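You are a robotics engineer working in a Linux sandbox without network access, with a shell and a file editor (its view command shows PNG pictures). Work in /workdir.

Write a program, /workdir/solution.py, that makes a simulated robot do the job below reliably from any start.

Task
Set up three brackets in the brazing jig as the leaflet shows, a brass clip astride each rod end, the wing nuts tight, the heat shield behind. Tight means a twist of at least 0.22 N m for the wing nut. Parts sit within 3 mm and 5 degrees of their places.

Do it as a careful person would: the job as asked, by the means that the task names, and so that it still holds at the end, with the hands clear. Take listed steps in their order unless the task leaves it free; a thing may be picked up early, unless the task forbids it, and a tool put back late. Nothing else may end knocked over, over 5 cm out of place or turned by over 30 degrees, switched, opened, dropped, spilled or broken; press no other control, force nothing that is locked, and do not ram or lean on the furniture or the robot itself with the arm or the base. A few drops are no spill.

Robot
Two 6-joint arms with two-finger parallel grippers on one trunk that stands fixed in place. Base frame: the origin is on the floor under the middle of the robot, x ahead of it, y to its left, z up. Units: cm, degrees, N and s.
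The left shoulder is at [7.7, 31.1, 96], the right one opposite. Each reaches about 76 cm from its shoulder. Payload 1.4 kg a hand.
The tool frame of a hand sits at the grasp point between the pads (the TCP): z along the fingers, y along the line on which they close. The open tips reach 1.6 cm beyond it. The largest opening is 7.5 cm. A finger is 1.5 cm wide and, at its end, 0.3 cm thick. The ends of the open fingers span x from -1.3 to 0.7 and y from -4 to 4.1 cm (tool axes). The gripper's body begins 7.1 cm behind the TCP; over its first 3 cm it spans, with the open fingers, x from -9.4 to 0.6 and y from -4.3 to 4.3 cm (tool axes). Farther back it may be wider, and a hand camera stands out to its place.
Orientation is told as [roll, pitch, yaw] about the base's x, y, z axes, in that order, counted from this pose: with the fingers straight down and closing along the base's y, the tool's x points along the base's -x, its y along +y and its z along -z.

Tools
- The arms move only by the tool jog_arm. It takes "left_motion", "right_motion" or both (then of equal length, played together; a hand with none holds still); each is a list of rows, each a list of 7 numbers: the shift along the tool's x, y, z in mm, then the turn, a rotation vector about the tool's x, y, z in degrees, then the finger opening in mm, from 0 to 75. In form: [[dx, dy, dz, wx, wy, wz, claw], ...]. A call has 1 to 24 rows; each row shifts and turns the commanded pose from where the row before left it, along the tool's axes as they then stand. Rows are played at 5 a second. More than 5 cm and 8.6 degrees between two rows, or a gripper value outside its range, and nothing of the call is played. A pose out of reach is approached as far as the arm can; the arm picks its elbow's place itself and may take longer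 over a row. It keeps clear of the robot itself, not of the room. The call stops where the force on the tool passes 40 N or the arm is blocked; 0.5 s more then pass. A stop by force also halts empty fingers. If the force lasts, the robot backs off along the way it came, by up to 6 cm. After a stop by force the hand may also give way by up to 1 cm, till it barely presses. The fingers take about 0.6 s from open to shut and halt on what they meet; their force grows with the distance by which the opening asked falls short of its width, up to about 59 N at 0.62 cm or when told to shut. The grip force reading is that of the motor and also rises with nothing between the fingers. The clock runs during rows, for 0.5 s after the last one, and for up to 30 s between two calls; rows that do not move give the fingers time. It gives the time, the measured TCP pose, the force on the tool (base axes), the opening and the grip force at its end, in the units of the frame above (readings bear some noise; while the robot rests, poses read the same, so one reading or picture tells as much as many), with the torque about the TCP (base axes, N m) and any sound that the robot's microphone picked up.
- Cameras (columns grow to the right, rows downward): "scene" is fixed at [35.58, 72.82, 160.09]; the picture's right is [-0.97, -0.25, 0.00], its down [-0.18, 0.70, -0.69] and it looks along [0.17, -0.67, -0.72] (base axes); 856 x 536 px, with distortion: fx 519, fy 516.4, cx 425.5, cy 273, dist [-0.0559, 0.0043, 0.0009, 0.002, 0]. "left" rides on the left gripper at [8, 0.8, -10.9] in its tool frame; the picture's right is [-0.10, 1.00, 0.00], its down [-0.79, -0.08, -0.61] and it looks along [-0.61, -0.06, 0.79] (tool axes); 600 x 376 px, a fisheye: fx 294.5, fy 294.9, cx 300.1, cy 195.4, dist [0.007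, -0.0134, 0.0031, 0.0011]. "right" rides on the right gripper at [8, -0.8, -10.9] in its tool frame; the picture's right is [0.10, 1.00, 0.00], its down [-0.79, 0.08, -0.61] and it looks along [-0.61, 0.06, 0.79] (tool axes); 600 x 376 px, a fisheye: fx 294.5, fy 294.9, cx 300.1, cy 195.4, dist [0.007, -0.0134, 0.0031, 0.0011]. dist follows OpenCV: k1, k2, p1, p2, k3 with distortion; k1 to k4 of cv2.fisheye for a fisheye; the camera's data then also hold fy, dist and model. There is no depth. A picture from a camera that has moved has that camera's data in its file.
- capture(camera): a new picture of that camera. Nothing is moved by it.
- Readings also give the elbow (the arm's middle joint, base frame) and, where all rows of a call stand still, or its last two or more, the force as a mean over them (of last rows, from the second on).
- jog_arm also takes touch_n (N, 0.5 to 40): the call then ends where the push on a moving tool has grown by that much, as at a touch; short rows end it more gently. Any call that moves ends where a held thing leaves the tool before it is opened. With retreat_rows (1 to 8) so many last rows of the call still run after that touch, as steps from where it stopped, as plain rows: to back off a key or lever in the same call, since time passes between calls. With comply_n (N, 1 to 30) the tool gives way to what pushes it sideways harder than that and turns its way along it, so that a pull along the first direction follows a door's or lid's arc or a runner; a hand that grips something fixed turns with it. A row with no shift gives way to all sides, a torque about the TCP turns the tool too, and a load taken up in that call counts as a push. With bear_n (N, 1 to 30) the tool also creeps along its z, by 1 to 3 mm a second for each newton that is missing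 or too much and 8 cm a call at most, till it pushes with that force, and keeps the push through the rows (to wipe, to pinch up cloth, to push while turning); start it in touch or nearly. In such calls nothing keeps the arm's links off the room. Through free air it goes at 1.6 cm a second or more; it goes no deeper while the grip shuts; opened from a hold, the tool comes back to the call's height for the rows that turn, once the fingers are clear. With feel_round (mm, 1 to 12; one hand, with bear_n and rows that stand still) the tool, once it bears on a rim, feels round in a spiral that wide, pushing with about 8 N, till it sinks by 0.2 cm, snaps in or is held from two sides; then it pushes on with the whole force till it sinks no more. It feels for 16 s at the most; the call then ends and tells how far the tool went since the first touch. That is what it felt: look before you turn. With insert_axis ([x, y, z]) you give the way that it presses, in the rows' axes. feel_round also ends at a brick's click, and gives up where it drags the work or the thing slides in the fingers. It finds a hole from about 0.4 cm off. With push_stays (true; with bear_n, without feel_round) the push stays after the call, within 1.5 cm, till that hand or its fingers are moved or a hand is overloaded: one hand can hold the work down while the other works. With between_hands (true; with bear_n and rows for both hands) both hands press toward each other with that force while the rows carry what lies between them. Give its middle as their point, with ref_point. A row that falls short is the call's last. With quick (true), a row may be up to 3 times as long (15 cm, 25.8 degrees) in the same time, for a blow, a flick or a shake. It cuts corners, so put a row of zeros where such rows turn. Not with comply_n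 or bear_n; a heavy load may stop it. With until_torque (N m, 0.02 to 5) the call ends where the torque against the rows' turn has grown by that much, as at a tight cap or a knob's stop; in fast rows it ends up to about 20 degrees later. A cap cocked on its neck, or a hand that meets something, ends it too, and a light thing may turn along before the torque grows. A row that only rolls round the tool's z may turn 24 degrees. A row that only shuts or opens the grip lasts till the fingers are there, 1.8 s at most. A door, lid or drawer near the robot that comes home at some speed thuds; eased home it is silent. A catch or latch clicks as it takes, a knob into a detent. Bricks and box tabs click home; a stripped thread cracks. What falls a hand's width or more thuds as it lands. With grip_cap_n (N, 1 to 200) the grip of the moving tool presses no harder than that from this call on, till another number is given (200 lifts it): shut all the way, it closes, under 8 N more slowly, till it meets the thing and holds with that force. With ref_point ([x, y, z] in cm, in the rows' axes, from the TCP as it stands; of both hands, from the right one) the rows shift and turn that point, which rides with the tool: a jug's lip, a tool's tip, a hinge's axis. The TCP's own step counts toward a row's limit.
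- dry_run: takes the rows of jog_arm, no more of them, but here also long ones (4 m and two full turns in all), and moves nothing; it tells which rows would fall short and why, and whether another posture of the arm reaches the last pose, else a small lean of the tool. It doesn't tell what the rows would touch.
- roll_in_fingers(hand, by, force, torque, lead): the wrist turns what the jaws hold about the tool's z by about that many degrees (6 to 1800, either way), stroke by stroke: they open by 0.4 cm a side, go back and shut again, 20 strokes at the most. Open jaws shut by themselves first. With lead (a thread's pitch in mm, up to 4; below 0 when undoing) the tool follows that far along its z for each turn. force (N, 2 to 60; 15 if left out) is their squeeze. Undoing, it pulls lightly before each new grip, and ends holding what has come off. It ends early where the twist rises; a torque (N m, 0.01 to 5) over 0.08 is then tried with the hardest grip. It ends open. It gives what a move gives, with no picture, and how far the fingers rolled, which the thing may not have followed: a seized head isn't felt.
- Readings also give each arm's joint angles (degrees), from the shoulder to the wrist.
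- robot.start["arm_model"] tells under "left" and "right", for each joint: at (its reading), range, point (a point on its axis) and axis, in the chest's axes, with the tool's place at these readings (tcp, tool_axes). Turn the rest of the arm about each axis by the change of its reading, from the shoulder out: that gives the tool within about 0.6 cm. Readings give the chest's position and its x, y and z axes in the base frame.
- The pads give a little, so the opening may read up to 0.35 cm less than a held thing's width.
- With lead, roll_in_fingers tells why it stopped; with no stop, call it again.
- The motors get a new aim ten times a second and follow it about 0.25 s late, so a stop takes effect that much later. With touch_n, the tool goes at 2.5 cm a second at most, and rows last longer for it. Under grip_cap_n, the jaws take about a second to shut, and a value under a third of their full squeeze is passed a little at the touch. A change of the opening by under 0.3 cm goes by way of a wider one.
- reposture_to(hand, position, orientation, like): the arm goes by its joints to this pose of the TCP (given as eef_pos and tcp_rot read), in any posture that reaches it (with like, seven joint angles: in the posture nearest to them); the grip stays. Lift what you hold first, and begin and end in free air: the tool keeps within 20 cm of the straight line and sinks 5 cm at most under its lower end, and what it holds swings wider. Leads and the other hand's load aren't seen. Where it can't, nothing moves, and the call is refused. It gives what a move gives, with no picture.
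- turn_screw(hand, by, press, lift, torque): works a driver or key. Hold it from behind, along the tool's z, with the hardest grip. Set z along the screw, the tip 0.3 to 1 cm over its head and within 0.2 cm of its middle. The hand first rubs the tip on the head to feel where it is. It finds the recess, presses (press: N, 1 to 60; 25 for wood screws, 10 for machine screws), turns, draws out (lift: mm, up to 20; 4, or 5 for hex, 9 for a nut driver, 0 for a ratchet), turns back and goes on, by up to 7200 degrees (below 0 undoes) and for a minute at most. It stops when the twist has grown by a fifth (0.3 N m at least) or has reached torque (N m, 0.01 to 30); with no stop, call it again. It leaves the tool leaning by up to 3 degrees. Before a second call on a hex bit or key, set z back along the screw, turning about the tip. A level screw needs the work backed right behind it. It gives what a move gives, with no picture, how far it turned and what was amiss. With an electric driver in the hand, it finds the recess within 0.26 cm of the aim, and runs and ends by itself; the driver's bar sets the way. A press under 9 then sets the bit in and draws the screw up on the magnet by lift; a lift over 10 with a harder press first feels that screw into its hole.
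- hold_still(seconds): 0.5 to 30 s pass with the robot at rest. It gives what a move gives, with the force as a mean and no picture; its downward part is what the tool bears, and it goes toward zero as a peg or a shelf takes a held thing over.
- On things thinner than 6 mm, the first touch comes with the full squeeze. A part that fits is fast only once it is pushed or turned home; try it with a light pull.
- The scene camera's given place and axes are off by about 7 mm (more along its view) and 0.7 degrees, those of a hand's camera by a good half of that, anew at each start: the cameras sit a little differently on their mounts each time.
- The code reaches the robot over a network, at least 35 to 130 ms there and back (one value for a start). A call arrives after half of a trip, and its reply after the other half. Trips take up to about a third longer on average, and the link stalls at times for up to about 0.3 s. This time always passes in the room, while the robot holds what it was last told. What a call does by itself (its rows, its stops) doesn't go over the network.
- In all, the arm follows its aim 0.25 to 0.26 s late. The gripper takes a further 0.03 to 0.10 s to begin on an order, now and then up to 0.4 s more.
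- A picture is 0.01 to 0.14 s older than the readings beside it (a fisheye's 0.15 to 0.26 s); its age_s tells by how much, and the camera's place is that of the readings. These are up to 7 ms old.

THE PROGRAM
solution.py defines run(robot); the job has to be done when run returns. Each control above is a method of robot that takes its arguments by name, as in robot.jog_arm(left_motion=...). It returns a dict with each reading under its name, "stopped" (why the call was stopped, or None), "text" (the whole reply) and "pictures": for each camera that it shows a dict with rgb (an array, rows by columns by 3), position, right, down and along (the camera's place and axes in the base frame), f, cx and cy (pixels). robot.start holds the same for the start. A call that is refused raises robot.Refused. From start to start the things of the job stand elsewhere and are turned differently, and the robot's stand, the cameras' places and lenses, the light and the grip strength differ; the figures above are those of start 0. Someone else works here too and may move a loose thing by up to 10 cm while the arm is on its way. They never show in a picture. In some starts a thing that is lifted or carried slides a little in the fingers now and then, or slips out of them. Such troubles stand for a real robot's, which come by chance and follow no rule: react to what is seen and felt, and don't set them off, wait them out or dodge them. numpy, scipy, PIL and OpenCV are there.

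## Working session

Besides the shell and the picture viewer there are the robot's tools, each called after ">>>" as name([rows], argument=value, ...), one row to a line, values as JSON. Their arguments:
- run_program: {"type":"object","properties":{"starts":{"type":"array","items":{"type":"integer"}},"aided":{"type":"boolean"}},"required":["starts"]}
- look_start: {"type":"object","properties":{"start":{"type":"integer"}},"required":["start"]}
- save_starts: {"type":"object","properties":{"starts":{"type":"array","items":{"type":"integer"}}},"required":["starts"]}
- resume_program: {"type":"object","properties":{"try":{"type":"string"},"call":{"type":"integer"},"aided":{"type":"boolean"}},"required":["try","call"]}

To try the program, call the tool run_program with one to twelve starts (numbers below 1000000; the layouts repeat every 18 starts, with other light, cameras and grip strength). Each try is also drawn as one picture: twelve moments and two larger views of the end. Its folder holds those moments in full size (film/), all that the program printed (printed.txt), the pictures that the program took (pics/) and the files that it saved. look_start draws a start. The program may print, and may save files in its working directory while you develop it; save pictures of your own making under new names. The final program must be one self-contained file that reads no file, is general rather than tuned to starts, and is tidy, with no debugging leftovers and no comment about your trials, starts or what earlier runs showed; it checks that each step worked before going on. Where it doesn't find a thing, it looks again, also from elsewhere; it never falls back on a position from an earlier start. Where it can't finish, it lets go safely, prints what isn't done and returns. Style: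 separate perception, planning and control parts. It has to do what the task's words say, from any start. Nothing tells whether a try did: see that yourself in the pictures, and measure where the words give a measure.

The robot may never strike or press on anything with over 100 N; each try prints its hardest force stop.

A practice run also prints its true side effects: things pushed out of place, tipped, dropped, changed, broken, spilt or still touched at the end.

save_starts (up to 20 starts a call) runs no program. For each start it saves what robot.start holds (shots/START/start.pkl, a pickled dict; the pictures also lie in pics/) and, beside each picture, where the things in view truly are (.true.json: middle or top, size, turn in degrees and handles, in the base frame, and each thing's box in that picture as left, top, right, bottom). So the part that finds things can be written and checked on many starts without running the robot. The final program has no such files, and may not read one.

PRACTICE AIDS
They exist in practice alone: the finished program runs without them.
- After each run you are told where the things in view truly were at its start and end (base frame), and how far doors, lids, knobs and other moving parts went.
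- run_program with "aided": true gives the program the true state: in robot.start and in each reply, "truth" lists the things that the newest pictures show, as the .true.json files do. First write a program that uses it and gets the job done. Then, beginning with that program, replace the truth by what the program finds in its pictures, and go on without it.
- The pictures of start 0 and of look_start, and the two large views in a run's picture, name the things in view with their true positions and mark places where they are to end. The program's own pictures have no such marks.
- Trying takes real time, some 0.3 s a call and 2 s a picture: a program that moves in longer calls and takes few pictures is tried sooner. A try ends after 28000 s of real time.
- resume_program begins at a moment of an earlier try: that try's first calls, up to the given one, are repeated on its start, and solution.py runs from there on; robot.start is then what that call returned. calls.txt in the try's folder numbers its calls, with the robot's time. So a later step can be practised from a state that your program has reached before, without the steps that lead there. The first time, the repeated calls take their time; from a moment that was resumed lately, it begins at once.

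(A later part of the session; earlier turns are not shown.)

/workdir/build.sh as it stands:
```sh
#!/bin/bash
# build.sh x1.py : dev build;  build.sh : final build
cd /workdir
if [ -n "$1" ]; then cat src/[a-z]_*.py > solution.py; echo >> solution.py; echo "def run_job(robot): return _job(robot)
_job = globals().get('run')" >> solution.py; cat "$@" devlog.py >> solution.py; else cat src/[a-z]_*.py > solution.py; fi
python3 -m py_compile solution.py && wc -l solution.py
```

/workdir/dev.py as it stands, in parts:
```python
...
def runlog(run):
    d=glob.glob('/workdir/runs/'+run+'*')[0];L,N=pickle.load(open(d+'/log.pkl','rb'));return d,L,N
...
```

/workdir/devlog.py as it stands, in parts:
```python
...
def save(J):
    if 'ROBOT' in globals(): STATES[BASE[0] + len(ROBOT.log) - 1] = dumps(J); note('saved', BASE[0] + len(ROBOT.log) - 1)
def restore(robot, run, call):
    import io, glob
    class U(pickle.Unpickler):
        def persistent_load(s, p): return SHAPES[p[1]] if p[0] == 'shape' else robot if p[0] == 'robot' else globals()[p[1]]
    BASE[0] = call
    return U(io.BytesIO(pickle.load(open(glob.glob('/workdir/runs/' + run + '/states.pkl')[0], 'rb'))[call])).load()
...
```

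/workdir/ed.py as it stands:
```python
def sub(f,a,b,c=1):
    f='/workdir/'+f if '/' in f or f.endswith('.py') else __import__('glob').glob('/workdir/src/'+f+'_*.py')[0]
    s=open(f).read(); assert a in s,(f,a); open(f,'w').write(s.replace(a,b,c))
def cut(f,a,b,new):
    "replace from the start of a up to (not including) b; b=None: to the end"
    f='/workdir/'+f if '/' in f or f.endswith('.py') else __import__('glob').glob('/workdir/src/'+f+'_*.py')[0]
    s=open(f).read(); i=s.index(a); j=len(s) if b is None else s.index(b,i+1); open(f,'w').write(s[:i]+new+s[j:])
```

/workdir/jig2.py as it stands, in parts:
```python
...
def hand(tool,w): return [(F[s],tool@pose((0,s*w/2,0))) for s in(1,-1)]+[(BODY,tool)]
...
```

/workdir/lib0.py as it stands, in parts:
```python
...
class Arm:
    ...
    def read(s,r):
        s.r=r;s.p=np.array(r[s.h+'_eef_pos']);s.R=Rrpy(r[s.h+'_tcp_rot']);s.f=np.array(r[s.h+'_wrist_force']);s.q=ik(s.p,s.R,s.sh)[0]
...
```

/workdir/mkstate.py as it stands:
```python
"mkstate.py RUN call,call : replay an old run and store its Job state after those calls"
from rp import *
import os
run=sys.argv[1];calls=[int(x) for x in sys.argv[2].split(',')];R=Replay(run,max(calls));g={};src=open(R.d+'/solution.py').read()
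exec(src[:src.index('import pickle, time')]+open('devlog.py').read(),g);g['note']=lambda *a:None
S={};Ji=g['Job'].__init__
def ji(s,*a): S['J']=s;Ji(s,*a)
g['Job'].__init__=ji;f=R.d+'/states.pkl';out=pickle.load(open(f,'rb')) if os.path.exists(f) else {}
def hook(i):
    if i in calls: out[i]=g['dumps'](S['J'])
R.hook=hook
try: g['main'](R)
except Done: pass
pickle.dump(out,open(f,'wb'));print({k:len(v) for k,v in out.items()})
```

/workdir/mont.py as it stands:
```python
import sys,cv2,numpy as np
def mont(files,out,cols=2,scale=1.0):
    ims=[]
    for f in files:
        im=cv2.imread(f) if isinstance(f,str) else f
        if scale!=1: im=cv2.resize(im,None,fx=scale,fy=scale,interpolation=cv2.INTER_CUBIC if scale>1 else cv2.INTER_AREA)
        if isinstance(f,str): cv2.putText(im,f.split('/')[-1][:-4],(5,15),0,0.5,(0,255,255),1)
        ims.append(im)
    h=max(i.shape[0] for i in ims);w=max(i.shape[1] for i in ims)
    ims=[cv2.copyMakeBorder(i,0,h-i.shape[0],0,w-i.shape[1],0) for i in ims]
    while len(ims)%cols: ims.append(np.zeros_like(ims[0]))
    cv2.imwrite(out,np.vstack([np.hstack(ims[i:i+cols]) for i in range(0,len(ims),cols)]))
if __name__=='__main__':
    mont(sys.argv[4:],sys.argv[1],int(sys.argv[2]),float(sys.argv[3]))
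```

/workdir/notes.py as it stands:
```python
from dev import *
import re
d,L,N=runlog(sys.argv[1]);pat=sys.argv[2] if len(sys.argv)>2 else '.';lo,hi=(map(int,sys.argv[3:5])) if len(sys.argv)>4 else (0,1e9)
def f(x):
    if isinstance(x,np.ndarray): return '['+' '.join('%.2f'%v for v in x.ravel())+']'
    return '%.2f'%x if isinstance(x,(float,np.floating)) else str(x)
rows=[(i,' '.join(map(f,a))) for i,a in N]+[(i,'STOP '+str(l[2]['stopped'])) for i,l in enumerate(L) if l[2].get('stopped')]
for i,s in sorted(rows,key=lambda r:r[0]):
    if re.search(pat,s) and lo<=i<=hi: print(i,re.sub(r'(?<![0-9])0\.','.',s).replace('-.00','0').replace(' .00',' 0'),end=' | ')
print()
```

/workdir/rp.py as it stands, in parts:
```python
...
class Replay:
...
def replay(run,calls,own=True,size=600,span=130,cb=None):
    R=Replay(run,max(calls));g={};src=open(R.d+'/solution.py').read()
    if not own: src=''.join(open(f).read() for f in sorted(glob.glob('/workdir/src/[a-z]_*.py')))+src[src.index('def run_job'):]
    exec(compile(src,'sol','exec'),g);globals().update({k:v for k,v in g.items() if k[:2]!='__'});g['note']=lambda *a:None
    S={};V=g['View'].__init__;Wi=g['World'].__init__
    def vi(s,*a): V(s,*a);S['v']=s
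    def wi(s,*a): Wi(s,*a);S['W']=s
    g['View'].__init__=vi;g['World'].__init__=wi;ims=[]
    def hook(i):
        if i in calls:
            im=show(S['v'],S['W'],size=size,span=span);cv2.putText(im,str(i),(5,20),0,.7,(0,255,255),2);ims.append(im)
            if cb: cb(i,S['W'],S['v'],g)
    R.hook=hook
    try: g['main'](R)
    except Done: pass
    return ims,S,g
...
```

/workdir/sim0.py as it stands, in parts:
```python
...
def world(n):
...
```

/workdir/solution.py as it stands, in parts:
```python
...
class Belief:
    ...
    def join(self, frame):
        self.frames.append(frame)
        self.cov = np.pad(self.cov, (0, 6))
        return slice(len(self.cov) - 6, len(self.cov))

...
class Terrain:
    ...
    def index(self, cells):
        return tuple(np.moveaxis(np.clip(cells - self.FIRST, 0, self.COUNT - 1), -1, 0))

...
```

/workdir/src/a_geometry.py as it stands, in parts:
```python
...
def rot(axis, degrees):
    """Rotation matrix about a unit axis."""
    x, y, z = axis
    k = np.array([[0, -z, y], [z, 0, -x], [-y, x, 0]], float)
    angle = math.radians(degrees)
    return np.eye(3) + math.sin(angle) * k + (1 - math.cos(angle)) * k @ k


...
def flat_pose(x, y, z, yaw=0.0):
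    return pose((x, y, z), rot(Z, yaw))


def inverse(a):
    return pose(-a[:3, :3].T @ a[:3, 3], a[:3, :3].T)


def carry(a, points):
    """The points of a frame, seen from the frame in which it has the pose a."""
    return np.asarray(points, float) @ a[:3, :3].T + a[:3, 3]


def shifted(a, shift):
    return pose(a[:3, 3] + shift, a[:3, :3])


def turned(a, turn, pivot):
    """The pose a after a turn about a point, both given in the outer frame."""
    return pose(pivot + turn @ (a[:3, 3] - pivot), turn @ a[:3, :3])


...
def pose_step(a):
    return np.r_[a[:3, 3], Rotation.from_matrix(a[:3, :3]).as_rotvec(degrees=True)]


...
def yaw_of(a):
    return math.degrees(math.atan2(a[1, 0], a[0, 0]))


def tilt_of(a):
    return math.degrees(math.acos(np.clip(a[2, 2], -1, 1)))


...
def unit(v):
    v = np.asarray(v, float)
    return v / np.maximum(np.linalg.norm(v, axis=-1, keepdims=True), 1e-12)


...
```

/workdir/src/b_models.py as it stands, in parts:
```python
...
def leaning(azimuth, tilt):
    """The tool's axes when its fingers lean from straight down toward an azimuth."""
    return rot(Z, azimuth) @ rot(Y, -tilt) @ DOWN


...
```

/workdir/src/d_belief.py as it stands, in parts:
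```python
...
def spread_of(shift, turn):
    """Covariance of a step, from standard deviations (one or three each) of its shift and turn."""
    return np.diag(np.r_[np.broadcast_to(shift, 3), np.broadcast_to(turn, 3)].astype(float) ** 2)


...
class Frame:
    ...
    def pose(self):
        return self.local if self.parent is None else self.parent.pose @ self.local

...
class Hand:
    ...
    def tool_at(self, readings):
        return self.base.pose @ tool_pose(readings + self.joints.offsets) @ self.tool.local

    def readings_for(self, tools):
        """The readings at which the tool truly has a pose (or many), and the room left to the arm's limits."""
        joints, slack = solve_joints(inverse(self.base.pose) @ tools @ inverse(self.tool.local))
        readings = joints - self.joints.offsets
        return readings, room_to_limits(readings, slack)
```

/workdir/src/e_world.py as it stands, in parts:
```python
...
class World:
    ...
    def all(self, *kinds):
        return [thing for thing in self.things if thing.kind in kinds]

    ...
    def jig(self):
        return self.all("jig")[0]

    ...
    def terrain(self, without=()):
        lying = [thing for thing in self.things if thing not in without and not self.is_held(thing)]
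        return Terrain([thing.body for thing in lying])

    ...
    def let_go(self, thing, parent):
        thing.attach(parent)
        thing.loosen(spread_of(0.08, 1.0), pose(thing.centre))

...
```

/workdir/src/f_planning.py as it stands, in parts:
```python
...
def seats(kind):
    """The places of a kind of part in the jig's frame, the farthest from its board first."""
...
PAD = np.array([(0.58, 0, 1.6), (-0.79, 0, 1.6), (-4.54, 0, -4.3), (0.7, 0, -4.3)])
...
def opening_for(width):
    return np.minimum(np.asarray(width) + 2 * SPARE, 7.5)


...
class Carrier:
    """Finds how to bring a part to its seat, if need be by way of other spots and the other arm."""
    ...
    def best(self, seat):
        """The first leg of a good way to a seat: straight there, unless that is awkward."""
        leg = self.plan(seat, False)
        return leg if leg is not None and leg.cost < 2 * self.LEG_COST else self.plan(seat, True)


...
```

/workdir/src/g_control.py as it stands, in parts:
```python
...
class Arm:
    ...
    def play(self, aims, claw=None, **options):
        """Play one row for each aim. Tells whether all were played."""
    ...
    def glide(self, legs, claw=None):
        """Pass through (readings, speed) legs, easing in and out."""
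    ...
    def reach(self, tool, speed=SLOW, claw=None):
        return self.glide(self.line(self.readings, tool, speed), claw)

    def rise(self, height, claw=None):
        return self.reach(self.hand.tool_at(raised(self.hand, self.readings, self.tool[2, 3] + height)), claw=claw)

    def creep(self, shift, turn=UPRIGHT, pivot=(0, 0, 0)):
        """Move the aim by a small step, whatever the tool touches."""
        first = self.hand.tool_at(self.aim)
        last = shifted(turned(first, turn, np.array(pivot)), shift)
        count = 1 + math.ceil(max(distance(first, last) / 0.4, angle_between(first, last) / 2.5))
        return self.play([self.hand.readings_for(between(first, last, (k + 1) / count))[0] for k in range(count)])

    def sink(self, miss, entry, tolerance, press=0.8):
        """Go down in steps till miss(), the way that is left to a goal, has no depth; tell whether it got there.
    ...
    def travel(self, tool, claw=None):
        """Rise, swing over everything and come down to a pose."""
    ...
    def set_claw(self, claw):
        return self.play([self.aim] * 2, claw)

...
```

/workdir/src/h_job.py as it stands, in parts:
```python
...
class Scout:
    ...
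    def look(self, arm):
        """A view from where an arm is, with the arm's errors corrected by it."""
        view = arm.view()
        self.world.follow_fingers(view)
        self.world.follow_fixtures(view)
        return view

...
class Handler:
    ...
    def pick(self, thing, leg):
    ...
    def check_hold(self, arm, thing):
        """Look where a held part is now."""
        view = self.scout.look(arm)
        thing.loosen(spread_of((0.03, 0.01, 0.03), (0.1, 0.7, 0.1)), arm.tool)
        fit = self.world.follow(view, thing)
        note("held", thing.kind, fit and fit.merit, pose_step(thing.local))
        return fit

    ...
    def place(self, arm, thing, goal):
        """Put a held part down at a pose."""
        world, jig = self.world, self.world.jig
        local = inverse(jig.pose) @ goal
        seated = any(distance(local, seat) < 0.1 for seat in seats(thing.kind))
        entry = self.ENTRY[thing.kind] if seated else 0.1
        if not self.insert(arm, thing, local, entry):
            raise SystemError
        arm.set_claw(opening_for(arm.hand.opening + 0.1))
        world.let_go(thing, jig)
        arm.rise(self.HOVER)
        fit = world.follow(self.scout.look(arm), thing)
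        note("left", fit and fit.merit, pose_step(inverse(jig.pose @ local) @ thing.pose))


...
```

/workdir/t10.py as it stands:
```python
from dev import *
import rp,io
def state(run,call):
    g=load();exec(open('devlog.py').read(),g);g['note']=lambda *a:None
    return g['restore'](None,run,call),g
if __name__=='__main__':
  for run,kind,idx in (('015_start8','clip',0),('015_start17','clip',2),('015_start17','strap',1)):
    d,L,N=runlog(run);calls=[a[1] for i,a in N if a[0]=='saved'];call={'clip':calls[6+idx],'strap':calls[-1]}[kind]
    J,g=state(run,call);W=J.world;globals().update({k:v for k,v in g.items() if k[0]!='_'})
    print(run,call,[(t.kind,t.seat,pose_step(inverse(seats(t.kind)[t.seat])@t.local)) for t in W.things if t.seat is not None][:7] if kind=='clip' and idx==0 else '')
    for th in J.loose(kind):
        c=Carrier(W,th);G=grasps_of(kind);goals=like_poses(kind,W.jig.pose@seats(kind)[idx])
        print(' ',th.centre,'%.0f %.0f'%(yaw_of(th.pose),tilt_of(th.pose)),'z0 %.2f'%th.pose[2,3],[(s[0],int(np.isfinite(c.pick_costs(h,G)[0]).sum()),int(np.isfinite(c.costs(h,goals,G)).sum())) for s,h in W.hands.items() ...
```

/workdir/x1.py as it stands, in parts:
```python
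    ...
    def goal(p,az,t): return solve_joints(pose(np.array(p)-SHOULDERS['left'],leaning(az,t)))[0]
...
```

View /workdir/start0/pics/000_scene.png

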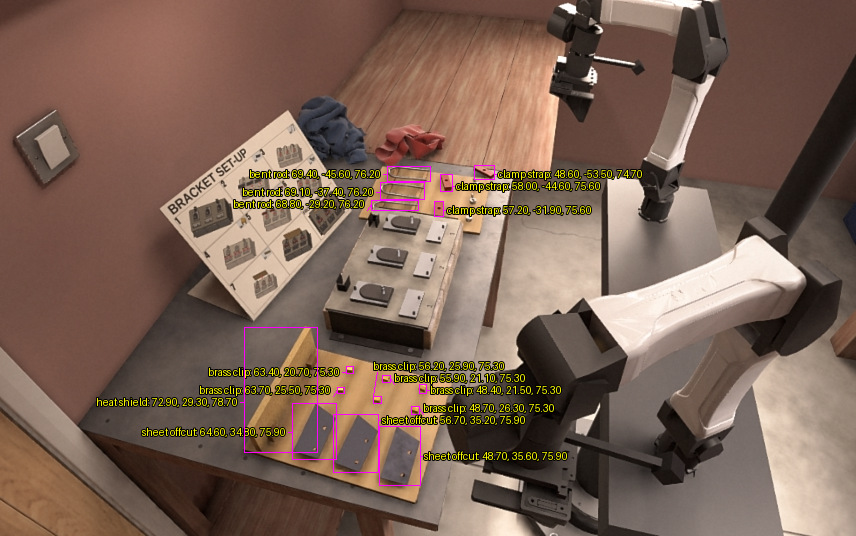

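```bash
cd /workdir; ls runs | tail -8; ls runs/015_start17 runs/015_start17/film; python3 notes.py 015_start17 'saved|leg|trouble|left|STOP|found'; echo; python3 notes.py 015_start8 'saved|leg|trouble|left|STOP'; ls v | head -50
```

```text
010_start8
011_start8
012_start8
013_start8
014_start8
015_start0
015_start17
015_start8
runs/015_start17:
calls.txt
film
film.png
log.pkl
pics
printed.txt
solution.py
states.pkl

runs/015_start17/film:
00_0s.png
01_22s.png
02_55s.png
03_85s.png
04_114s.png
05_146s.png
06_200s.png
07_251s.png
08_315s.png
09_391s.png
10_517s.png
11_627s.png
37 found jig [54.84 9.61 79.46] .01 [] | 37 found sheet board [57.22 45.66 75.41] -.71 [] | 37 found shield [70.29 45.51 78.71] -.84 [] | 37 found sheet [61.80 50.73 75.94] .05 [.94 .86 .83] | 37 found pedestal [61.82 50.73 75.40] -.08 [] | 37 found clip [61.16 36.58 75.30] 16.30 [.68 .65] | 37 found clip [61.26 41.20 75.30] 2.68 [.57 .59] | 37 found sheet [53.76 50.83 75.95] -3.90 [.95] | 37 found pedestal [53.79 50.86 75.39] -3.86 [] | 37 found clip [53.63 36.70 75.31] -.43 [.73 .68] | 37 found clip [53.99 41.22 75.30] 95.25 [.62 .62] | 37 found sheet [45.75 50.94 75.92] 1.25 [.96] | 37 found pedestal [45.75 50.96 75.37] 1.25 [] | 37 found clip [46.09 36.79 75.30] -5.76 [.77] | 37 found clip [45.80 41.84 75.30] 101.60 [.73] | 37 found rod board [54.32 -23.46 74.99] -.05 [] | 37 found rod [62.19 -31.84 76.14] -.02 [.56] | 37 found rod [61.65 -15.08 76.18] -.49 [.54 .76 .63] | 37 found rod [62.54 -23.41 76.19] -4.97 [.50 .58 .55] | 37 found strap [49.87 -11.09 75.50] 66.24 [.68 .60] | 37 found nut [41.80 -30.93 75.93] 125.99 [.65] | 37 found nut [41.81 -23.39 75.92] 117.32 [.60] | 37 found nut [41.80 -15.85 75.91] 78.18 [.57] | 37 saved 37 | 37 leg sheet 0 left 9.04 [45.75 50.94 75.92] 24.90 4.82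 | 67 left .91 [.02 -.15 .02 .64 .11 .24] | 67 saved 67 | 67 leg sheet 1 left 7.92 [53.75 50.82 75.96] .13 4.82 | 95 left .95 [.01 .03 .01 .04 -.29 .31] | 95 saved 95 | 95 leg sheet 2 left 13.73 [61.76 50.73 75.94] 39.93 4.82 | 129 left .77 [.02 .21 .04 -.69 .10 -1.03] | 129 leg sheet 2 left 6.42 [48.68 21.24 82.12] 20.69 4.82 | 157 left .89 [.02 -.15 -.05 .58 -.25 .25] | 157 saved 157 | 157 leg rod 0 right 13.57 [61.63 -15.11 76.18] 26.36 5.44 | 192 left .67 [.00 -.01 .02 .06 -.55 -.28] | 192 leg rod 0 left 6.82 [54.67 -1.82 82.51] 30.54 5.44 | 222 left .59 [.03 .03 .08 .22 .11 -.27] | 222 saved 222 | 222 leg rod 1 right 7.84 [62.11 -31.73 76.13] 50.79 5.44 | 252 left .75 [-.04 .03 .05 -.06 -.34 -.58] | 252 saved 252 | 252 leg rod 2 right 6.74 [62.49 -23.36 76.18] 24.67 5.44 | 280 left .57 [.15 .01 .04 .48 .23 -.70] | 280 saved 280 | 280 leg clip 0 left 8.57 [45.71 42.00 75.30] 30.16 1.00 | 285 trouble a clip lies otherwise than it seemed | 285 leg clip 0 left 8.57 [46.05 41.80 75.28] 29.83 1.00 | 314 left .83 [-.08 -.01 -.01 -.03 .39 .20] | 314 saved 314 | 314 leg clip 1 left 8.52 [46.11 36.98 75.30] 25.06 1.00 | 342 left .82 [.17 .01 -.05 .13 -.59 .58] | 342 saved 342 | 342 leg clip 2 left 8.47 [53.69 36.89 75.31] 15.23 1.00 | 345 trouble a clip lies otherwise than it seemed | 345 saved 345 | 345 leg strap 0 right 12.71 [49.92 -10.86 75.50] 30.48 6.38 | 368 STOP stopped in row 1 (right hand): the force on the tool passed its limit at 40 N (the readings are from after the stop); the commanded pose is now the measured one | 389 left .88 [-.13 .24 -.02 .18 -.19 -.31] | 389 leg strap 0 left 6.37 [45.39 -15.12 75.55] 35.19 6.38 | 424 left .93 [.07 .06 .06 -.02 -.42 -.15] | 424 saved 424 | 

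37 saved 37 | 37 leg sheet 0 left 9.42 [37.32 34.51 75.92] 45.10 4.82 | 89 left .67 [.01 -.05 .15 .94 .01 .33] | 89 saved 89 | 89 leg sheet 1 left 6.78 [45.28 34.50 75.89] 25.22 4.82 | 116 left .86 [.09 -.14 -.02 .51 .01 -.09] | 116 saved 116 | 116 leg sheet 2 left 6.42 [53.32 34.56 75.88] 20.17 4.82 | 144 left .88 [.03 -.14 -.03 .59 -.07 .40] | 144 saved 144 | 144 leg rod 0 right 6.89 [56.73 -46.57 76.21] 25.53 5.44 | 175 left .66 [.03 0 -.01 -.03 -.27 -.04] | 175 saved 175 | 175 leg rod 1 right 6.69 [57.71 -38.36 76.23] 10.35 5.44 | 204 left .69 [.17 -.02 .09 .72 .34 .11] | 204 saved 204 | 204 leg rod 2 right 6.54 [57.99 -30.20 76.17] 10.04 5.44 | 231 left .60 [.08 .14 -.15 -.18 2.23 -.17] | 231 leg rod 2 right 6.90 [51.28 -16.28 82.34] 2.81 5.44 | 260 left .66 [.17 .03 .03 .35 -.43 -.14] | 260 saved 260 | 260 saved 260 | 260 leg strap 0 right 6.37 [45.99 -47.81 75.60] 35.95 6.38 | 293 left .62 [-.16 .03 -.79 -.47 1.21 -.63] | 293 leg strap 0 left 6.33 [51.24 6.63 82.32] 23.84 6.38 | 298 trouble a strap is not where it was seen | 301 leg strap 0 left 6.34 [37.56 -7.94 74.68] 30.53 6.38 | 
a.png
above.png
b.png
jig0.png
leaf0.png
scenes0.png
scenes1.png
scenes2.png
```

```bash
cd /workdir; cat t11.py; cat > t11.py <<'E'
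"t11.py RUN lo hi [own]: merits of the fixtures' fits in a replay"
from rp import *
run=sys.argv[1];lo,hi=int(sys.argv[2]),int(sys.argv[3])
R=Replay(run,hi);g={};src=open(R.d+'/solution.py').read()
if len(sys.argv)>4: src=''.join(open(f).read() for f in sorted(glob.glob('/workdir/src/[a-z]_*.py')))+src[src.index('def run_job'):]
exec(compile(src,'sol','exec'),g);g['note']=lambda *a:None
F=g['World'].follow
def fo(s,view,thing,*a):
    f=F(s,view,thing,*a)
    if f is not None and R.i>=lo and thing.kind in('jig',): print(R.i,thing.kind[:3],'%.2f/%.0f/%d'%(f.support,f.surprise if f.support else 0,f.outline.size),end=' | ')
    return f
g['World'].follow=fo
try: g['main'](R)
except (Done,SystemError): pass
E
time python3 t11.py 015_start8 38 300
```

```text
from rp import *
import rp
R=Replay(sys.argv[1],int(sys.argv[2]));g={};src=open(R.d+'/solution.py').read();exec(src,g);g['note']=lambda *a:None
F=g['World'].follow;out=[]
def f(s,v,t,e=.45):
    r=F(s,v,t,e)
    if t.kind=='jig' and r and v.range_to(t.centre)<30: out.append('%d:%.0f/%.0f'%(R.i,100*r.support,r.surprise if r.support else 0))
    return r
g['World'].follow=f
try: g['main'](R)
except Done: pass
print(' '.join(out))
55 jig 0.73/16/486 | 58 jig 0.69/7/449 | 71 jig 0.70/5/440 | 74 jig 0.69/18/481 | 77 jig 0.69/3/471 | 85 jig 0.69/4/419 | 89 jig 0.70/6/415 | 93 jig 0.77/0/77 | 96 jig 0.79/1/30 | 102 jig 0.78/1/65 | 105 jig 0.84/2/536 | 108 jig 0.78/8/555 | 112 jig 0.78/3/588 | 116 jig 0.71/16/631 | 131 jig 0.83/3/730 | 134 jig 0.79/6/682 | 140 jig 0.80/4/660 | 144 jig 0.75/2/751 | 149 jig 0.80/1/30 | 152 jig 0.81/1/19 | 158 jig 0.85/1/26 | 162 jig 0.75/15/915 | 165 jig 0.74/4/873 | 171 jig 0.71/2/847 | 175 jig 0.73/2/856 | 179 jig 0.92/1/51 | 182 jig 0.95/0/33 | 189 jig 0.94/2/46 | 192 jig 0.72/5/1162 | 195 jig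 0.70/4/1174 | 200 jig 0.69/2/1136 | 204 jig 0.70/2/1115 | 207 jig 0.81/7/227 | 210 jig 0.82/6/191 | 215 jig 0.75/10/239 | 218 jig 0.71/2/1080 | 221 jig 0.69/4/1071 | 227 jig 0.67/6/1032 | 231 jig 0.68/2/1074 | 234 jig 0.69/6/1134 | 237 jig 0.66/5/1108 | 244 jig 0.70/7/1157 | 247 jig 0.69/1/1112 | 250 jig 0.68/4/1071 | 256 jig 0.66/5/1024 | 260 jig 0.68/1/1073 | clip 0 no clip is in reach
263 jig 0.67/0/134 | 266 jig 0.68/0/99 | 272 jig 0.69/0/145 | 276 jig 0.67/2/902 | 279 jig 0.65/6/867 | 289 jig 0.64/15/872 | 293 jig 0.64/16/924 | 298 jig 0.62/3/1092 | 
real	1m8.627s
user	1m27.885s
sys	0m1.261s
```

```bash
cd /workdir; time python3 rp.py 015_start8 89,231,290,293 150
```

```text
clip 0 no clip is in reach
real	1m9.558s
user	1m27.074s
sys	0m0.563s
```

View /workdir/v/a.png

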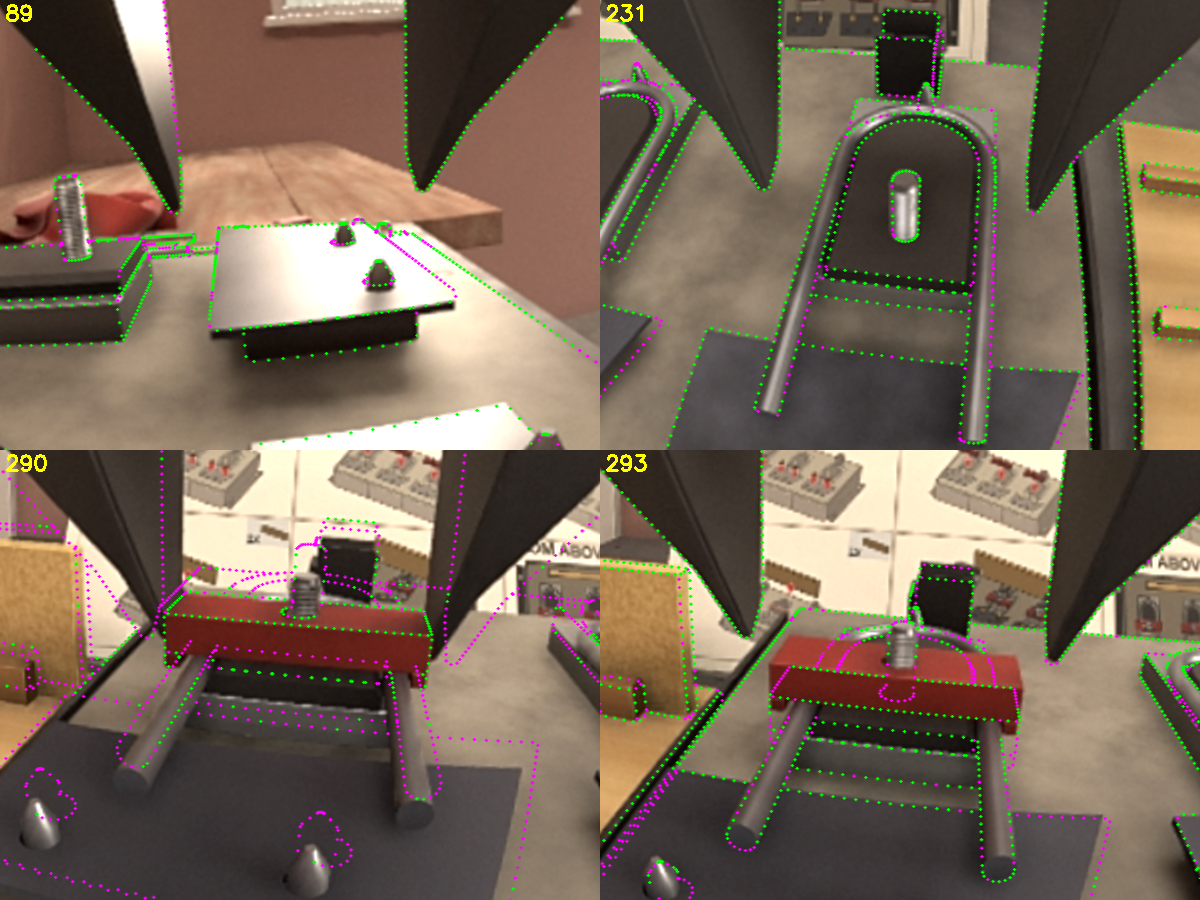

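```bash
cd /workdir; cp -r src bak/src_0930; python3 mkstate.py 015_start8 293; python3 - <<'E'
from ed import *
sub('h','''        arm.set_claw(opening_for(arm.hand.opening + 0.1))
        world.let_go(thing, jig)
''','''        world.let_go(thing, jig)
        arm.set_claw(opening_for(arm.hand.opening + 0.1))
''')
E
cat > t12.py <<'E'
from t10 import *
J,g=state('015_start8',293);W=J.world;globals().update({k:v for k,v in g.items() if k[0]!='_'})
for t in W.things: print(t.kind,t.seat,t.centre,'%.0f'%yaw_of(t.pose),end=' | ')
s=[t for t in W.all('strap') if t.parent is W.jig][0];s.local=seats('strap')[0];s.seat=0
print()
for th in W.all('nut'):
    leg=Carrier(W,th).best(W.jig.pose@seats('nut')[0]);print(leg.side,leg.cost,180-tilt_of(leg.tool),leg.grasp.width,yaw_of(leg.goal),leg.goal[:3,3])
T=W.terrain()
for i in range(3):
  seat=W.jig.pose@seats('nut')[i]
  for side,h in W.hands.items():
    off=seat[:3,3]-h.base.pose[:3,3];az=math.degrees(math.atan2(off[1],off[0]));txt=''
    for tilt in (10,20,30,40,50):
        psi=np.arange(-120,121,5);tools=np.array([pose(seat[:3,3]+1.5*Z,leaning(az+p,tilt)) for p in psi]);ok=h.readings_for(tools)[1]>2
        txt+=' %d:%s'%(tilt,(psi[ok].min(),psi[ok].max(),) if ok.any() else '-')
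    print(i,side,'r %.0f'%np.hypot(*off[:2]),txt.replace('np.int64',''))
E
python3 t12.py
```

```text
clip 0 no clip is in reach
{37: 345472, 89: 345473, 116: 345475, 144: 345470, 175: 345472, 204: 345475, 260: 345471, 293: 345469}
jig None [51.39 -4.9  79.47] 0 | sheet board None [48.8  29.24 75.41] 0 | shield None [61.91 29.28 78.71] 0 | sheet 2 [45.22  6.36 82.06] 0 | pedestal None [53.4  34.43 75.34] 1 | pedestal None [53.63 41.86 75.36] 90 | clip None [52.93 25.03 75.3 ] 16 | clip None [52.94 20.29 75.28] 15 | sheet 1 [45.28 -5.13 82.07] -0 | pedestal None [45.38 34.39 75.34] -3 | clip None [45.43 20.22 75.28] 3 | clip None [45.4  25.   75.29] 10 | sheet 0 [ 45.21 -16.54  82.23] 0 | pedestal None [37.3  34.35 75.37] 2 | clip None [37.84 24.97 75.3 ] 1 | clip None [37.88 20.11 75.3 ] 172 | rod board None [ 50.13 -37.95  74.97] -4 | rod 0 [51.31  6.59 82.49] -0 | rod 1 [51.46 -4.92 82.59] 0 | rod 2 [ 51.45 -16.37  82.52] -0 | strap None [51.24  6.65 82.34] -1 | nut None [ 37.62 -37.04  75.91] 106 | nut None [ 38.14 -29.53  75.91] 85 | nut None [ 37.11 -44.55  75.92] 119 | 
right 6.668179412148306 30.12751663444479 1.7 -159.99410447210124 [51.38  6.59 83.8 ]
right 6.668179412148306 30.155147919558175 1.7 20.005895527898762 [51.38  6.59 83.8 ]
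right 6.668179412148306 29.953835881541067 1.7 -159.99410447210124 [51.38  6.59 83.8 ]
0 left r 53  10:- 20:((-60), (60)) 30:((-75), (75)) 40:((-75), (75)) 50:((-75), (75))
0 right r 56  10:- 20:- 30:((-50), (50)) 40:((-60), (60)) 50:((-65), (65))
1 left r 59  10:- 20:- 30:((-20), (20)) 40:((-50), (50)) 50:((-60), (60))
1 right r 49  10:((-120), (110)) 20:((-105), (105)) 30:((-95), (95)) 40:((-90), (90)) 50:((-85), (85))
2 left r 67  10:- 20:- 30:- 40:- 50:((-20), (20))
2 right r 45  10:((-120), (110)) 20:((-115), (105)) 30:((-110), (100)) 40:((-100), (95)) 50:((-95), (90))
```

```bash
cd /workdir; cat > x6.py <<'E'
def nutfit(J,view,nut):
    W=J.world;best=None
    for yaw in range(0,180,15):
        where=nut.pose@flat_pose(0,0,0,yaw)
        fit=W.fit(view,where,[(nut.shape,where)],spread_of((.08,.08,.3),(2,2,8)),[nut],2)
        if fit and (best is None or fit.merit>best[0].merit): best=(fit,where)
    fit,where=best;nut.local=inverse(nut.parent.pose)@where@fit.motion
    l=inverse(W.jig.pose@seats('nut')[0])@nut.pose
    print(len(ROBOT.log)-1,'nut %.2f'%fit.merit,l[:3,3],'yaw %.0f tilt %.1f'%(yaw_of(l)%180,tilt_of(l)))
def twist(arm,pivot,deg,drop=0):
    first=arm.hand.tool_at(arm.aim);n=math.ceil(abs(deg)/5);aims=[]
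    for k in range(1,n+1):
        aims.append(arm.hand.readings_for(shifted(turned(first,rot(Z,-deg*k/n),pivot),-drop*k/n*Z))[0])
    arm.play(aims)
def spin(arm,axes,centre,turns,drop):
    pts=[]
    for k in range(12*turns+1):
        a=math.radians(180-30*k);p=centre+(1.5*math.cos(a),1.4*math.sin(a),-drop*k/12/turns)
        pts.append(pose(p-axes@PAD[0]-.35*unit(axes[:,2]*(1,1,0)),axes))
    arm.reach(shifted(pts[0],2*Z),claw=0)
    arm.glide([(arm.hand.readings_for(p)[0],.3) for p in pts])
    print('spun',carry(arm.tool,PAD[0])-carry(pts[-1],PAD[0]),arm.reply.get('sound'))
    arm.rise(2.5)
def main(robot):
    J=restore(robot,'015_start8',293);W=J.world;H=J.handler
    s=[t for t in W.all('strap') if t.parent is W.jig][0];s.local=seats('strap')[0];s.seat=0
    nut=W.all('nut')[1];seat=lambda:W.jig.pose@seats('nut')[0]
    leg=Carrier(W,nut).best(seat());arm=H.pick(nut,leg)
    leg=Carrier(W,nut).best(seat());local=inverse(W.jig.pose)@turned(leg.goal,rot(Z,10),leg.goal[:3,3])
    goal=lambda h:shifted(W.jig.pose@local,h*Z)
    arm.travel(goal(3.3)@inverse(nut.local));H.check_hold(arm,nut)
    arm.reach(goal(1.85)@inverse(nut.local));H.check_hold(arm,nut)
    miss=lambda:(goal(0.5)-nut.pose)[:3,3]
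    arm.sink(miss,.65,.08,.5);H.check_hold(arm,nut);print('down',pose_step(inverse(goal(0))@nut.pose),len(ROBOT.log)-1)
    print(arm.reply['text'][-600:])
    for k in range(3):
        twist(arm,goal(0)[:3,3],25);print('tw',pose_step(inverse(goal(0))@nut.pose),arm.aim-arm.readings,arm.reply['right_moment'],arm.reply.get('sound'))
    H.check_hold(arm,nut);print('down',pose_step(inverse(goal(0))@nut.pose))
    arm.creep(.4*Z);W.let_go(nut,W.jig);arm.set_claw(3.5);arm.rise(2.5);save(J)
    nutfit(J,J.scout.look(arm),nut)
    off=seat()[:3,3]-arm.hand.base.pose[:3,3];axes=leaning(math.degrees(math.atan2(off[1],off[0])),30)
    for k in range(3):
        c=seat()[:3,3].copy();c[2]=nut.pose[2,3]+1.05
        spin(arm,axes,c,2,.25);arm.set_claw(3.5);nutfit(J,J.scout.look(arm),nut);save(J)
E
./build.sh x6.py
```

```text
1837 solution.py
```

>>> resume_program(try="015_start8", call=293, aided=true)

```text
start 8: the program ran to its end; ended at 525 s after 64 calls; force stops 0; side effects: none; picture: runs/016_start8/film.png
truly, at the start (base frame, cm): sheet offcut middle [36.5, 33.6, 75.9], turned -88.0 degrees; bent rod middle [57.3, -30.9, 76.2], turned -93.0 degrees; clamp strap middle [45.3, -48.4, 75.6], turned 123.0 degrees; brass clip middle [37.1, 24.3, 75.3], turned -90.0 degrees; brass clip middle [37.1, 19.5, 75.3], turned -97.0 degrees; sheet offcut middle [44.5, 33.6, 75.9], turned -93.0 degrees; bent rod middle [56.7, -39.1, 76.2], turned -96.0 degrees; clamp strap middle [36.8, -8.6, 74.7], turned -72.0 degrees; brass clip middle [44.6, 24.3, 75.3], turned -83.0 degrees; brass clip middle [44.6, 19.5, 75.3], turned -90.0 degrees; sheet offcut middle [52.5, 33.7, 75.9], turned -89.0 degrees; bent rod middle [56.2, -47.3, 76.2], turned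 -92.0 degrees; clamp strap middle [43.1, -55.8, 74.7], turned -158.0 degrees; brass clip middle [52.1, 24.4, 75.3], turned -76.0 degrees; brass clip middle [52.1, 19.6, 75.3], turned -83.0 degrees; heat shield middle [61.0, 28.6, 78.7], turned -90.0 degrees
truly, at the end (base frame, cm): sheet offcut middle [44.4, -17.2, 82.1], turned -90.0 degrees; bent rod middle [50.5, -17.1, 82.5], turned -90.0 degrees; clamp strap middle [50.5, 5.8, 83.1], turned 89.0 degrees; brass clip middle [37.1, 24.3, 75.3], turned -90.0 degrees; brass clip middle [37.1, 19.5, 75.3], turned -97.0 degrees; sheet offcut middle [44.4, -5.6, 82.1], turned -90.0 degrees; bent rod middle [50.5, -5.6, 82.5], turned -90.0 degrees; clamp strap middle [36.8, -8.6, 74.7], turned -72.0 degrees; brass clip middle [44.6, 24.3, 75.3], turned -83.0 degrees; brass clip middle [44.6, 19.5, 75.3], turned -90.0 degrees; sheet offcut middle [44.4, 5.9, 82.1], turned -89.0 degrees; bent rod middle [50.5, 5.9, 82.5], turned -90.0 degrees; clamp strap middle [43.1, -55.8, 74.7], turned -158.0 degrees; brass clip middle [52.1, 24.4, 75.3], turned -76.0 degrees; brass clip middle [52.1, 19.6, 75.3], turned -83.0 degrees; heat shield middle [61.0, 28.6, 78.7], turned -90.0 degrees
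down [ 0.18 -0.01  0.65 -0.3  -0.74 -0.36] 30
 -0.01, -0.03]
left_gripper_width: 5.94
left_grip_force: 0.1
left_joint angles: [-15.0, -25.1, 0.0, 100.1, 74.8, 90.1, 0.0]
left_elbow: [-2.89, 27.6, 119.9]
right_eef_pos: [49.9, 7.28, 87.69]
right_tcp_rot: [-0.8, -35.3, 22.3]
right_wrist_force: [-1.1, -1.6, 8.5]
right_mean force: [-0.7, -0.63, 9.45]
right_moment: [-0.04, 0.22, 0.05]
right_gripper_width: 1.59
right_grip_force: 29.6
right_joint angles: [42.7, 52.0, 0.0, 56.8, 37.8, 102.4, 16.9]
right_elbow: [22.82, -14.49, 112.19]
chest position: [-0.02, -0.01, 95.99]
chest axes: [[1.0, 0.0, 0.0002], [0.0, 1.0, 0.0001], [-0.0002, -0.0001, 1.0]]
tw [  0.23  -0.     0.48  -0.72  -1.02 -23.63] [-0.26  1.19 -0.84  0.65  0.09  2.11] [-0.01, 0.17, 0.12] None
tw [  1.3    0.2    0.64   4.09  -6.28 -49.27] [-0.38  4.41 -7.19 10.42  1.47  1.39] [-0.76, 0.23, 0.11] None
tw [  0.36  -0.01  -0.52  11.33  -9.51 -74.3 ] [-0.19  4.88 -8.37 17.46  2.75  0.76] [-0.78, 0.56, 0.21] None
down [  0.46  -0.24  -0.01  13.25 -11.01 -75.24]
40 nut 0.34 [ 0.51 -0.16  0.58] yaw 142 tilt 14.8
spun [1.17 0.43 0.44] None
50 nut 0.46 [0.24 0.15 0.68] yaw 36 tilt 11.6
spun [1.06 0.5  0.35] None
57 nut 0.65 [0.21 0.19 0.65] yaw 34 tilt 8.9
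spun [0.95 0.51 0.52] None
64 nut 0.62 [0.2  0.16 0.66] yaw 30 tilt 8.3
real 157 cpu 6 calls 65
```

```bash
cd /workdir; python3 notes.py 016_start8 . ; ls runs/016_start8/pics | tail -12; cat > pv.py <<'E'
"pv.py RUN calls [span]: crops round the fingertips of hand pictures"
from dev import *
d,L,N=runlog(sys.argv[1]);r=int(sys.argv[3]) if len(sys.argv)>3 else 90
caps=[i for i,l in enumerate(L) if l[0]=='capture'];calls=[int(x) for x in sys.argv[2].split(',')] if sys.argv[2][0]!='-' else caps[int(sys.argv[2]):]
ims=[];fs=sorted(glob.glob(d+'/pics/*.png'),key=lambda x:int(x.split('/')[-1].split('_')[0]));fs=fs[len(fs)-len(caps):]
for c in calls:
    i=max(k for k in caps if k<=c);im=cv2.imread(fs[caps.index(i)]);cx,cy=300,170
    im=np.rot90(im[max(cy-int(r*.75),0):cy+int(r*.75),cx-r:cx+r],2);im=cv2.resize(im,(400,300),interpolation=cv2.INTER_CUBIC)
    im=np.clip(im*(200/max(np.percentile(im,95),40)),0,255).astype(np.uint8);cv2.putText(im,str(i),(5,20),0,.7,(0,255,255),2);ims.append(im)
mont(ims,'v/a.png',2 if len(ims) in(2,4) else 3)
E
python3 pv.py 016_start8 -9
```

```text
8 sink [.15 .08 .48] .08 | 9 sink [.15 .03 .38] .06 | 10 sink [-.01 -.05 .27] -.05 | 11 sink [.06 -.05 .05] 0 | 12 grip nut 1.70 1.59 29.30 [.02 -.07 -.05 .42 -.33 -.36] | 15 held nut .67 [.70 -.01 1.84 -.02 -149.76 -.02] | 19 held nut .68 [.70 -.01 1.86 -.04 -149.69 0] | 22 held nut .72 [.70 -.02 1.87 -.09 -149.90 .03] | 23 sink [-.07 .07 .84] -.06 | 24 sink [.04 .02 .82] -.08 | 25 sink [-.08 -.10 .42] .14 | 26 sink [.00 .02 .39] .11 | 27 sink [.08 -.02 .32] .46 | 28 sink [.18 .08 -.01] .48 | 30 held nut .73 [.71 -.02 1.85 -.12 -149.68 .04] | 35 held nut .19 [.71 -.02 1.85 -.12 -149.69 .04] | 38 saved 331 | 50 saved 343 | 57 saved 350 | 64 saved 357 | 
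365_right.json
365_right.png
370_right.json
370_right.png
375_right.json
375_right.png
386_right.json
386_right.png
394_right.json
394_right.png
401_right.json
401_right.png
```

View /workdir/v/a.png

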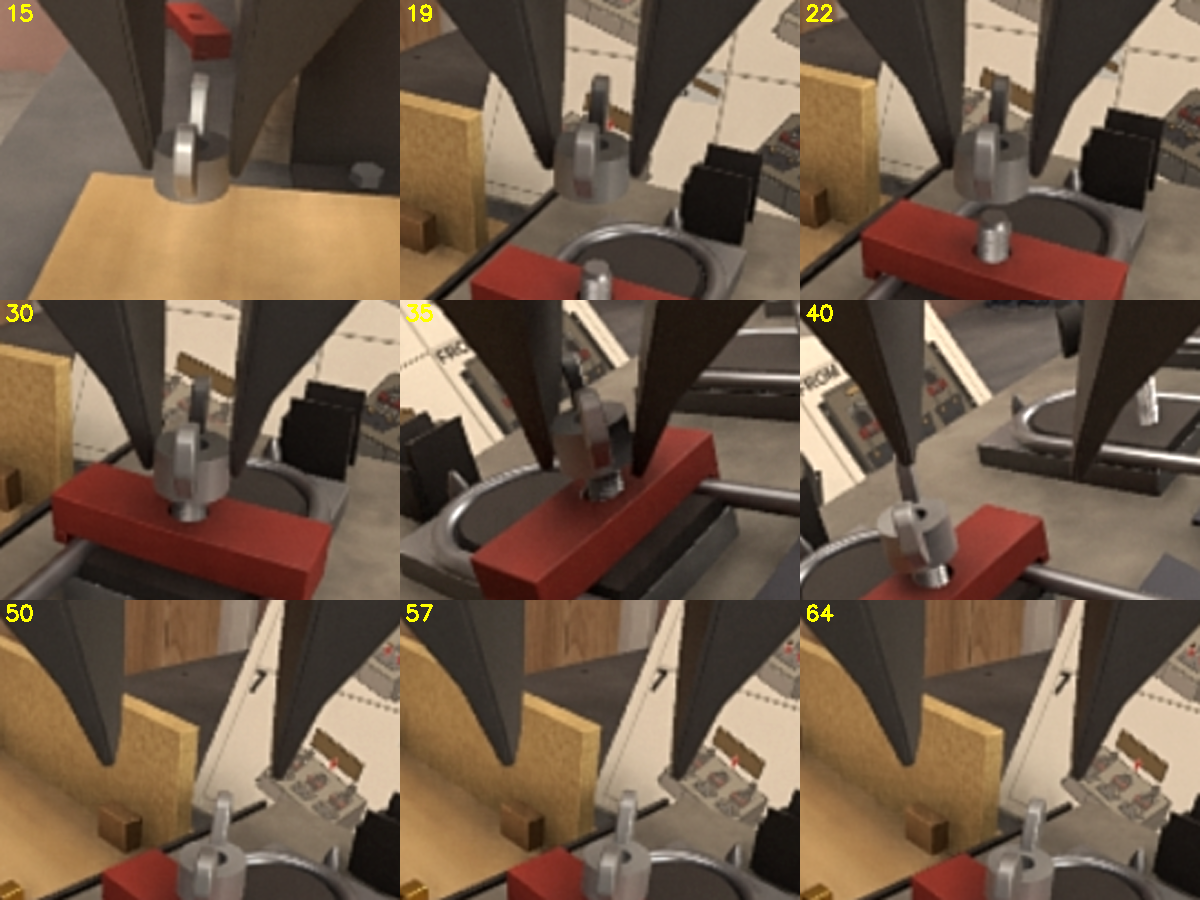

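```bash
cd /workdir; python3 - <<'E'
s=open('x6.py').read()
s=s[:s.index('def main')]+'''def main(robot):
    J=restore(robot,'015_start8',293);W=J.world;H=J.handler
    s=[t for t in W.all('strap') if t.parent is W.jig][0];s.local=seats('strap')[0];s.seat=0
    nut=W.all('nut')[1];seat=lambda:W.jig.pose@seats('nut')[0]
    leg=Carrier(W,nut).best(seat());arm=H.pick(nut,leg)
    ok=[a for a in range(-180,180,5) if arm.hand.readings_for(shifted(seat()@flat_pose(0,0,0,a+yaw_of(leg.goal)),Z)@inverse(nut.local))[1]>4];print(ok[0],ok[-1])
    local=seats('nut')[0]@flat_pose(0,0,0,ok[-1]+yaw_of(leg.goal))
    goal=lambda h:shifted(W.jig.pose@local,h*Z)
    rel=lambda:pose_step(inverse(goal(0))@nut.pose)
    arm.travel(goal(3.3)@inverse(nut.local));H.check_hold(arm,nut)
    arm.reach(goal(1.85)@inverse(nut.local));H.check_hold(arm,nut);save(J)
    miss=lambda:(goal(0.0)-nut.pose)[:3,3]
    arm.sink(miss,1.15,.08,.7);H.check_hold(arm,nut);print('down',rel(),len(ROBOT.log)-1);save(J)
    for k in range((ok[-1]-ok[0])//20):
        twist(arm,goal(0)[:3,3],20);print('tw',rel(),arm.aim-arm.readings,arm.reply['right_moment'],arm.reply.get('sound'))
    H.check_hold(arm,nut);print('down',rel());save(J)
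    for k in range(4):
        arm.creep(.4*Z);print('up',rel(),(arm.hand.tool_at(arm.aim)-arm.tool)[:3,3])
    H.check_hold(arm,nut);print('pulled',rel());save(J)
'''
open('x6.py','w').write(s)
E
./build.sh x6.py; sed -i 's/^def main/def main/' x6.py
```

```text
1835 solution.py
```

>>> resume_program(try="015_start8", call=293)

```text
start 8: the program ran to its end; ended at 467 s after 39 calls; force stops 0; side effects: wing nut is still touched; picture: runs/017_start8/film.png
truly, at the start (base frame, cm): sheet offcut middle [36.5, 33.6, 75.9], turned -88.0 degrees; bent rod middle [57.3, -30.9, 76.2], turned -93.0 degrees; clamp strap middle [45.3, -48.4, 75.6], turned 123.0 degrees; brass clip middle [37.1, 24.3, 75.3], turned -90.0 degrees; brass clip middle [37.1, 19.5, 75.3], turned -97.0 degrees; sheet offcut middle [44.5, 33.6, 75.9], turned -93.0 degrees; bent rod middle [56.7, -39.1, 76.2], turned -96.0 degrees; clamp strap middle [36.8, -8.6, 74.7], turned -72.0 degrees; brass clip middle [44.6, 24.3, 75.3], turned -83.0 degrees; brass clip middle [44.6, 19.5, 75.3], turned -90.0 degrees; sheet offcut middle [52.5, 33.7, 75.9], turned -89.0 degrees; bent rod middle [56.2, -47.3, 76.2], turned -92.0 degrees; clamp strap middle [43.1, -55.8, 74.7], turned -158.0 degrees; brass clip middle [52.1, 24.4, 75.3], turned -76.0 degrees; brass clip middle [52.1, 19.6, 75.3], turned -83.0 degrees; heat shield middle [61.0, 28.6, 78.7], turned -90.0 degrees
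truly, at the end (base frame, cm): sheet offcut middle [44.4, -17.2, 82.1], turned -90.0 degrees; bent rod middle [50.5, -17.1, 82.5], turned -90.0 degrees; clamp strap middle [50.7, 6.0, 83.1], turned 91.0 degrees; brass clip middle [37.1, 24.3, 75.3], turned -90.0 degrees; brass clip middle [37.1, 19.5, 75.3], turned -97.0 degrees; sheet offcut middle [44.4, -5.6, 82.1], turned -90.0 degrees; bent rod middle [50.5, -5.6, 82.5], turned -90.0 degrees; clamp strap middle [36.8, -8.6, 74.7], turned -72.0 degrees; brass clip middle [44.6, 24.3, 75.3], turned -83.0 degrees; brass clip middle [44.6, 19.5, 75.3], turned -90.0 degrees; sheet offcut middle [44.4, 5.9, 82.1], turned -89.0 degrees; bent rod middle [50.5, 5.9, 82.5], turned -90.0 degrees; clamp strap middle [43.1, -55.8, 74.7], turned -158.0 degrees; brass clip middle [52.1, 24.4, 75.3], turned -76.0 degrees; brass clip middle [52.1, 19.6, 75.3], turned -83.0 degrees; heat shield middle [61.0, 28.6, 78.7], turned -90.0 degrees
-25 65
down [-0.05  0.13  0.78  0.13 -0.91 -0.32] 27
tw [  0.25   0.     0.43  -0.33  -1.49 -18.73] [-0.11  0.97 -0.52  0.3  -1.64  1.36] [-0.14, 0.18, 0.13] None
tw [  0.22  -0.08   0.43  -0.23  -1.11 -38.79] [-0.1   0.47  0.51 -0.15 -1.47  1.34] [-0.09, 0.09, 0.14] None
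tw [  0.16  -0.12   0.42  -0.55  -0.89 -58.96] [-0.16  0.41  0.58  0.13 -0.89  1.42] [0.07, -0.03, 0.13] None
tw [  0.14  -0.16   0.46  -0.72  -0.88 -78.99] [-0.15  0.32  0.77  0.38 -0.48  1.68] [-0.06, 0.02, 0.11] None
down [  0.02  -0.25   0.6   -0.63  -1.05 -79.56]
up [ -0.02  -0.27   0.65  -0.64  -1.03 -79.87] [-0.26 -0.4  -0.42]
up [  0.05  -0.21   0.75  -0.58  -1.07 -80.03] [-0.21 -0.47 -0.12]
up [  0.05  -0.22   0.83  -0.44  -1.02 -80.19] [-0.23 -0.45  0.19]
up [  0.06  -0.23   0.93  -0.3   -0.83 -80.32] [-0.25 -0.45  0.47]
pulled [  0.05  -0.18   0.89  -0.44  -0.72 -80.22]
real 118 cpu 2 calls 40
```

```bash
cd /workdir; python3 notes.py 017_start8 . 16 50; python3 pv.py 017_start8 -4 55
```

```text
16 held nut .70 [.70 -.02 1.76 -.03 -149.87 .03] | 19 held nut .72 [.70 -.03 1.77 -.03 -149.98 .04] | 19 saved 312 | 20 sink [.30 .30 1.83] .43 | 21 sink [-.17 -.11 1.01] .03 | 22 sink [.11 .10 1.38] .41 | 23 sink [0 .02 1.19] .22 | 24 sink [-.09 -.09 .89] .41 | 25 sink [-.13 -.08 .65] 1.07 | 27 held nut .74 [.70 -.03 1.77 -.03 -150.07 .06] | 27 saved 320 | 33 held nut .77 [.70 -.02 1.75 -.10 -149.88 .04] | 33 saved 326 | 39 held nut .68 [.71 -.02 1.74 -.19 -150.02 .02] | 39 saved 332 | 
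```

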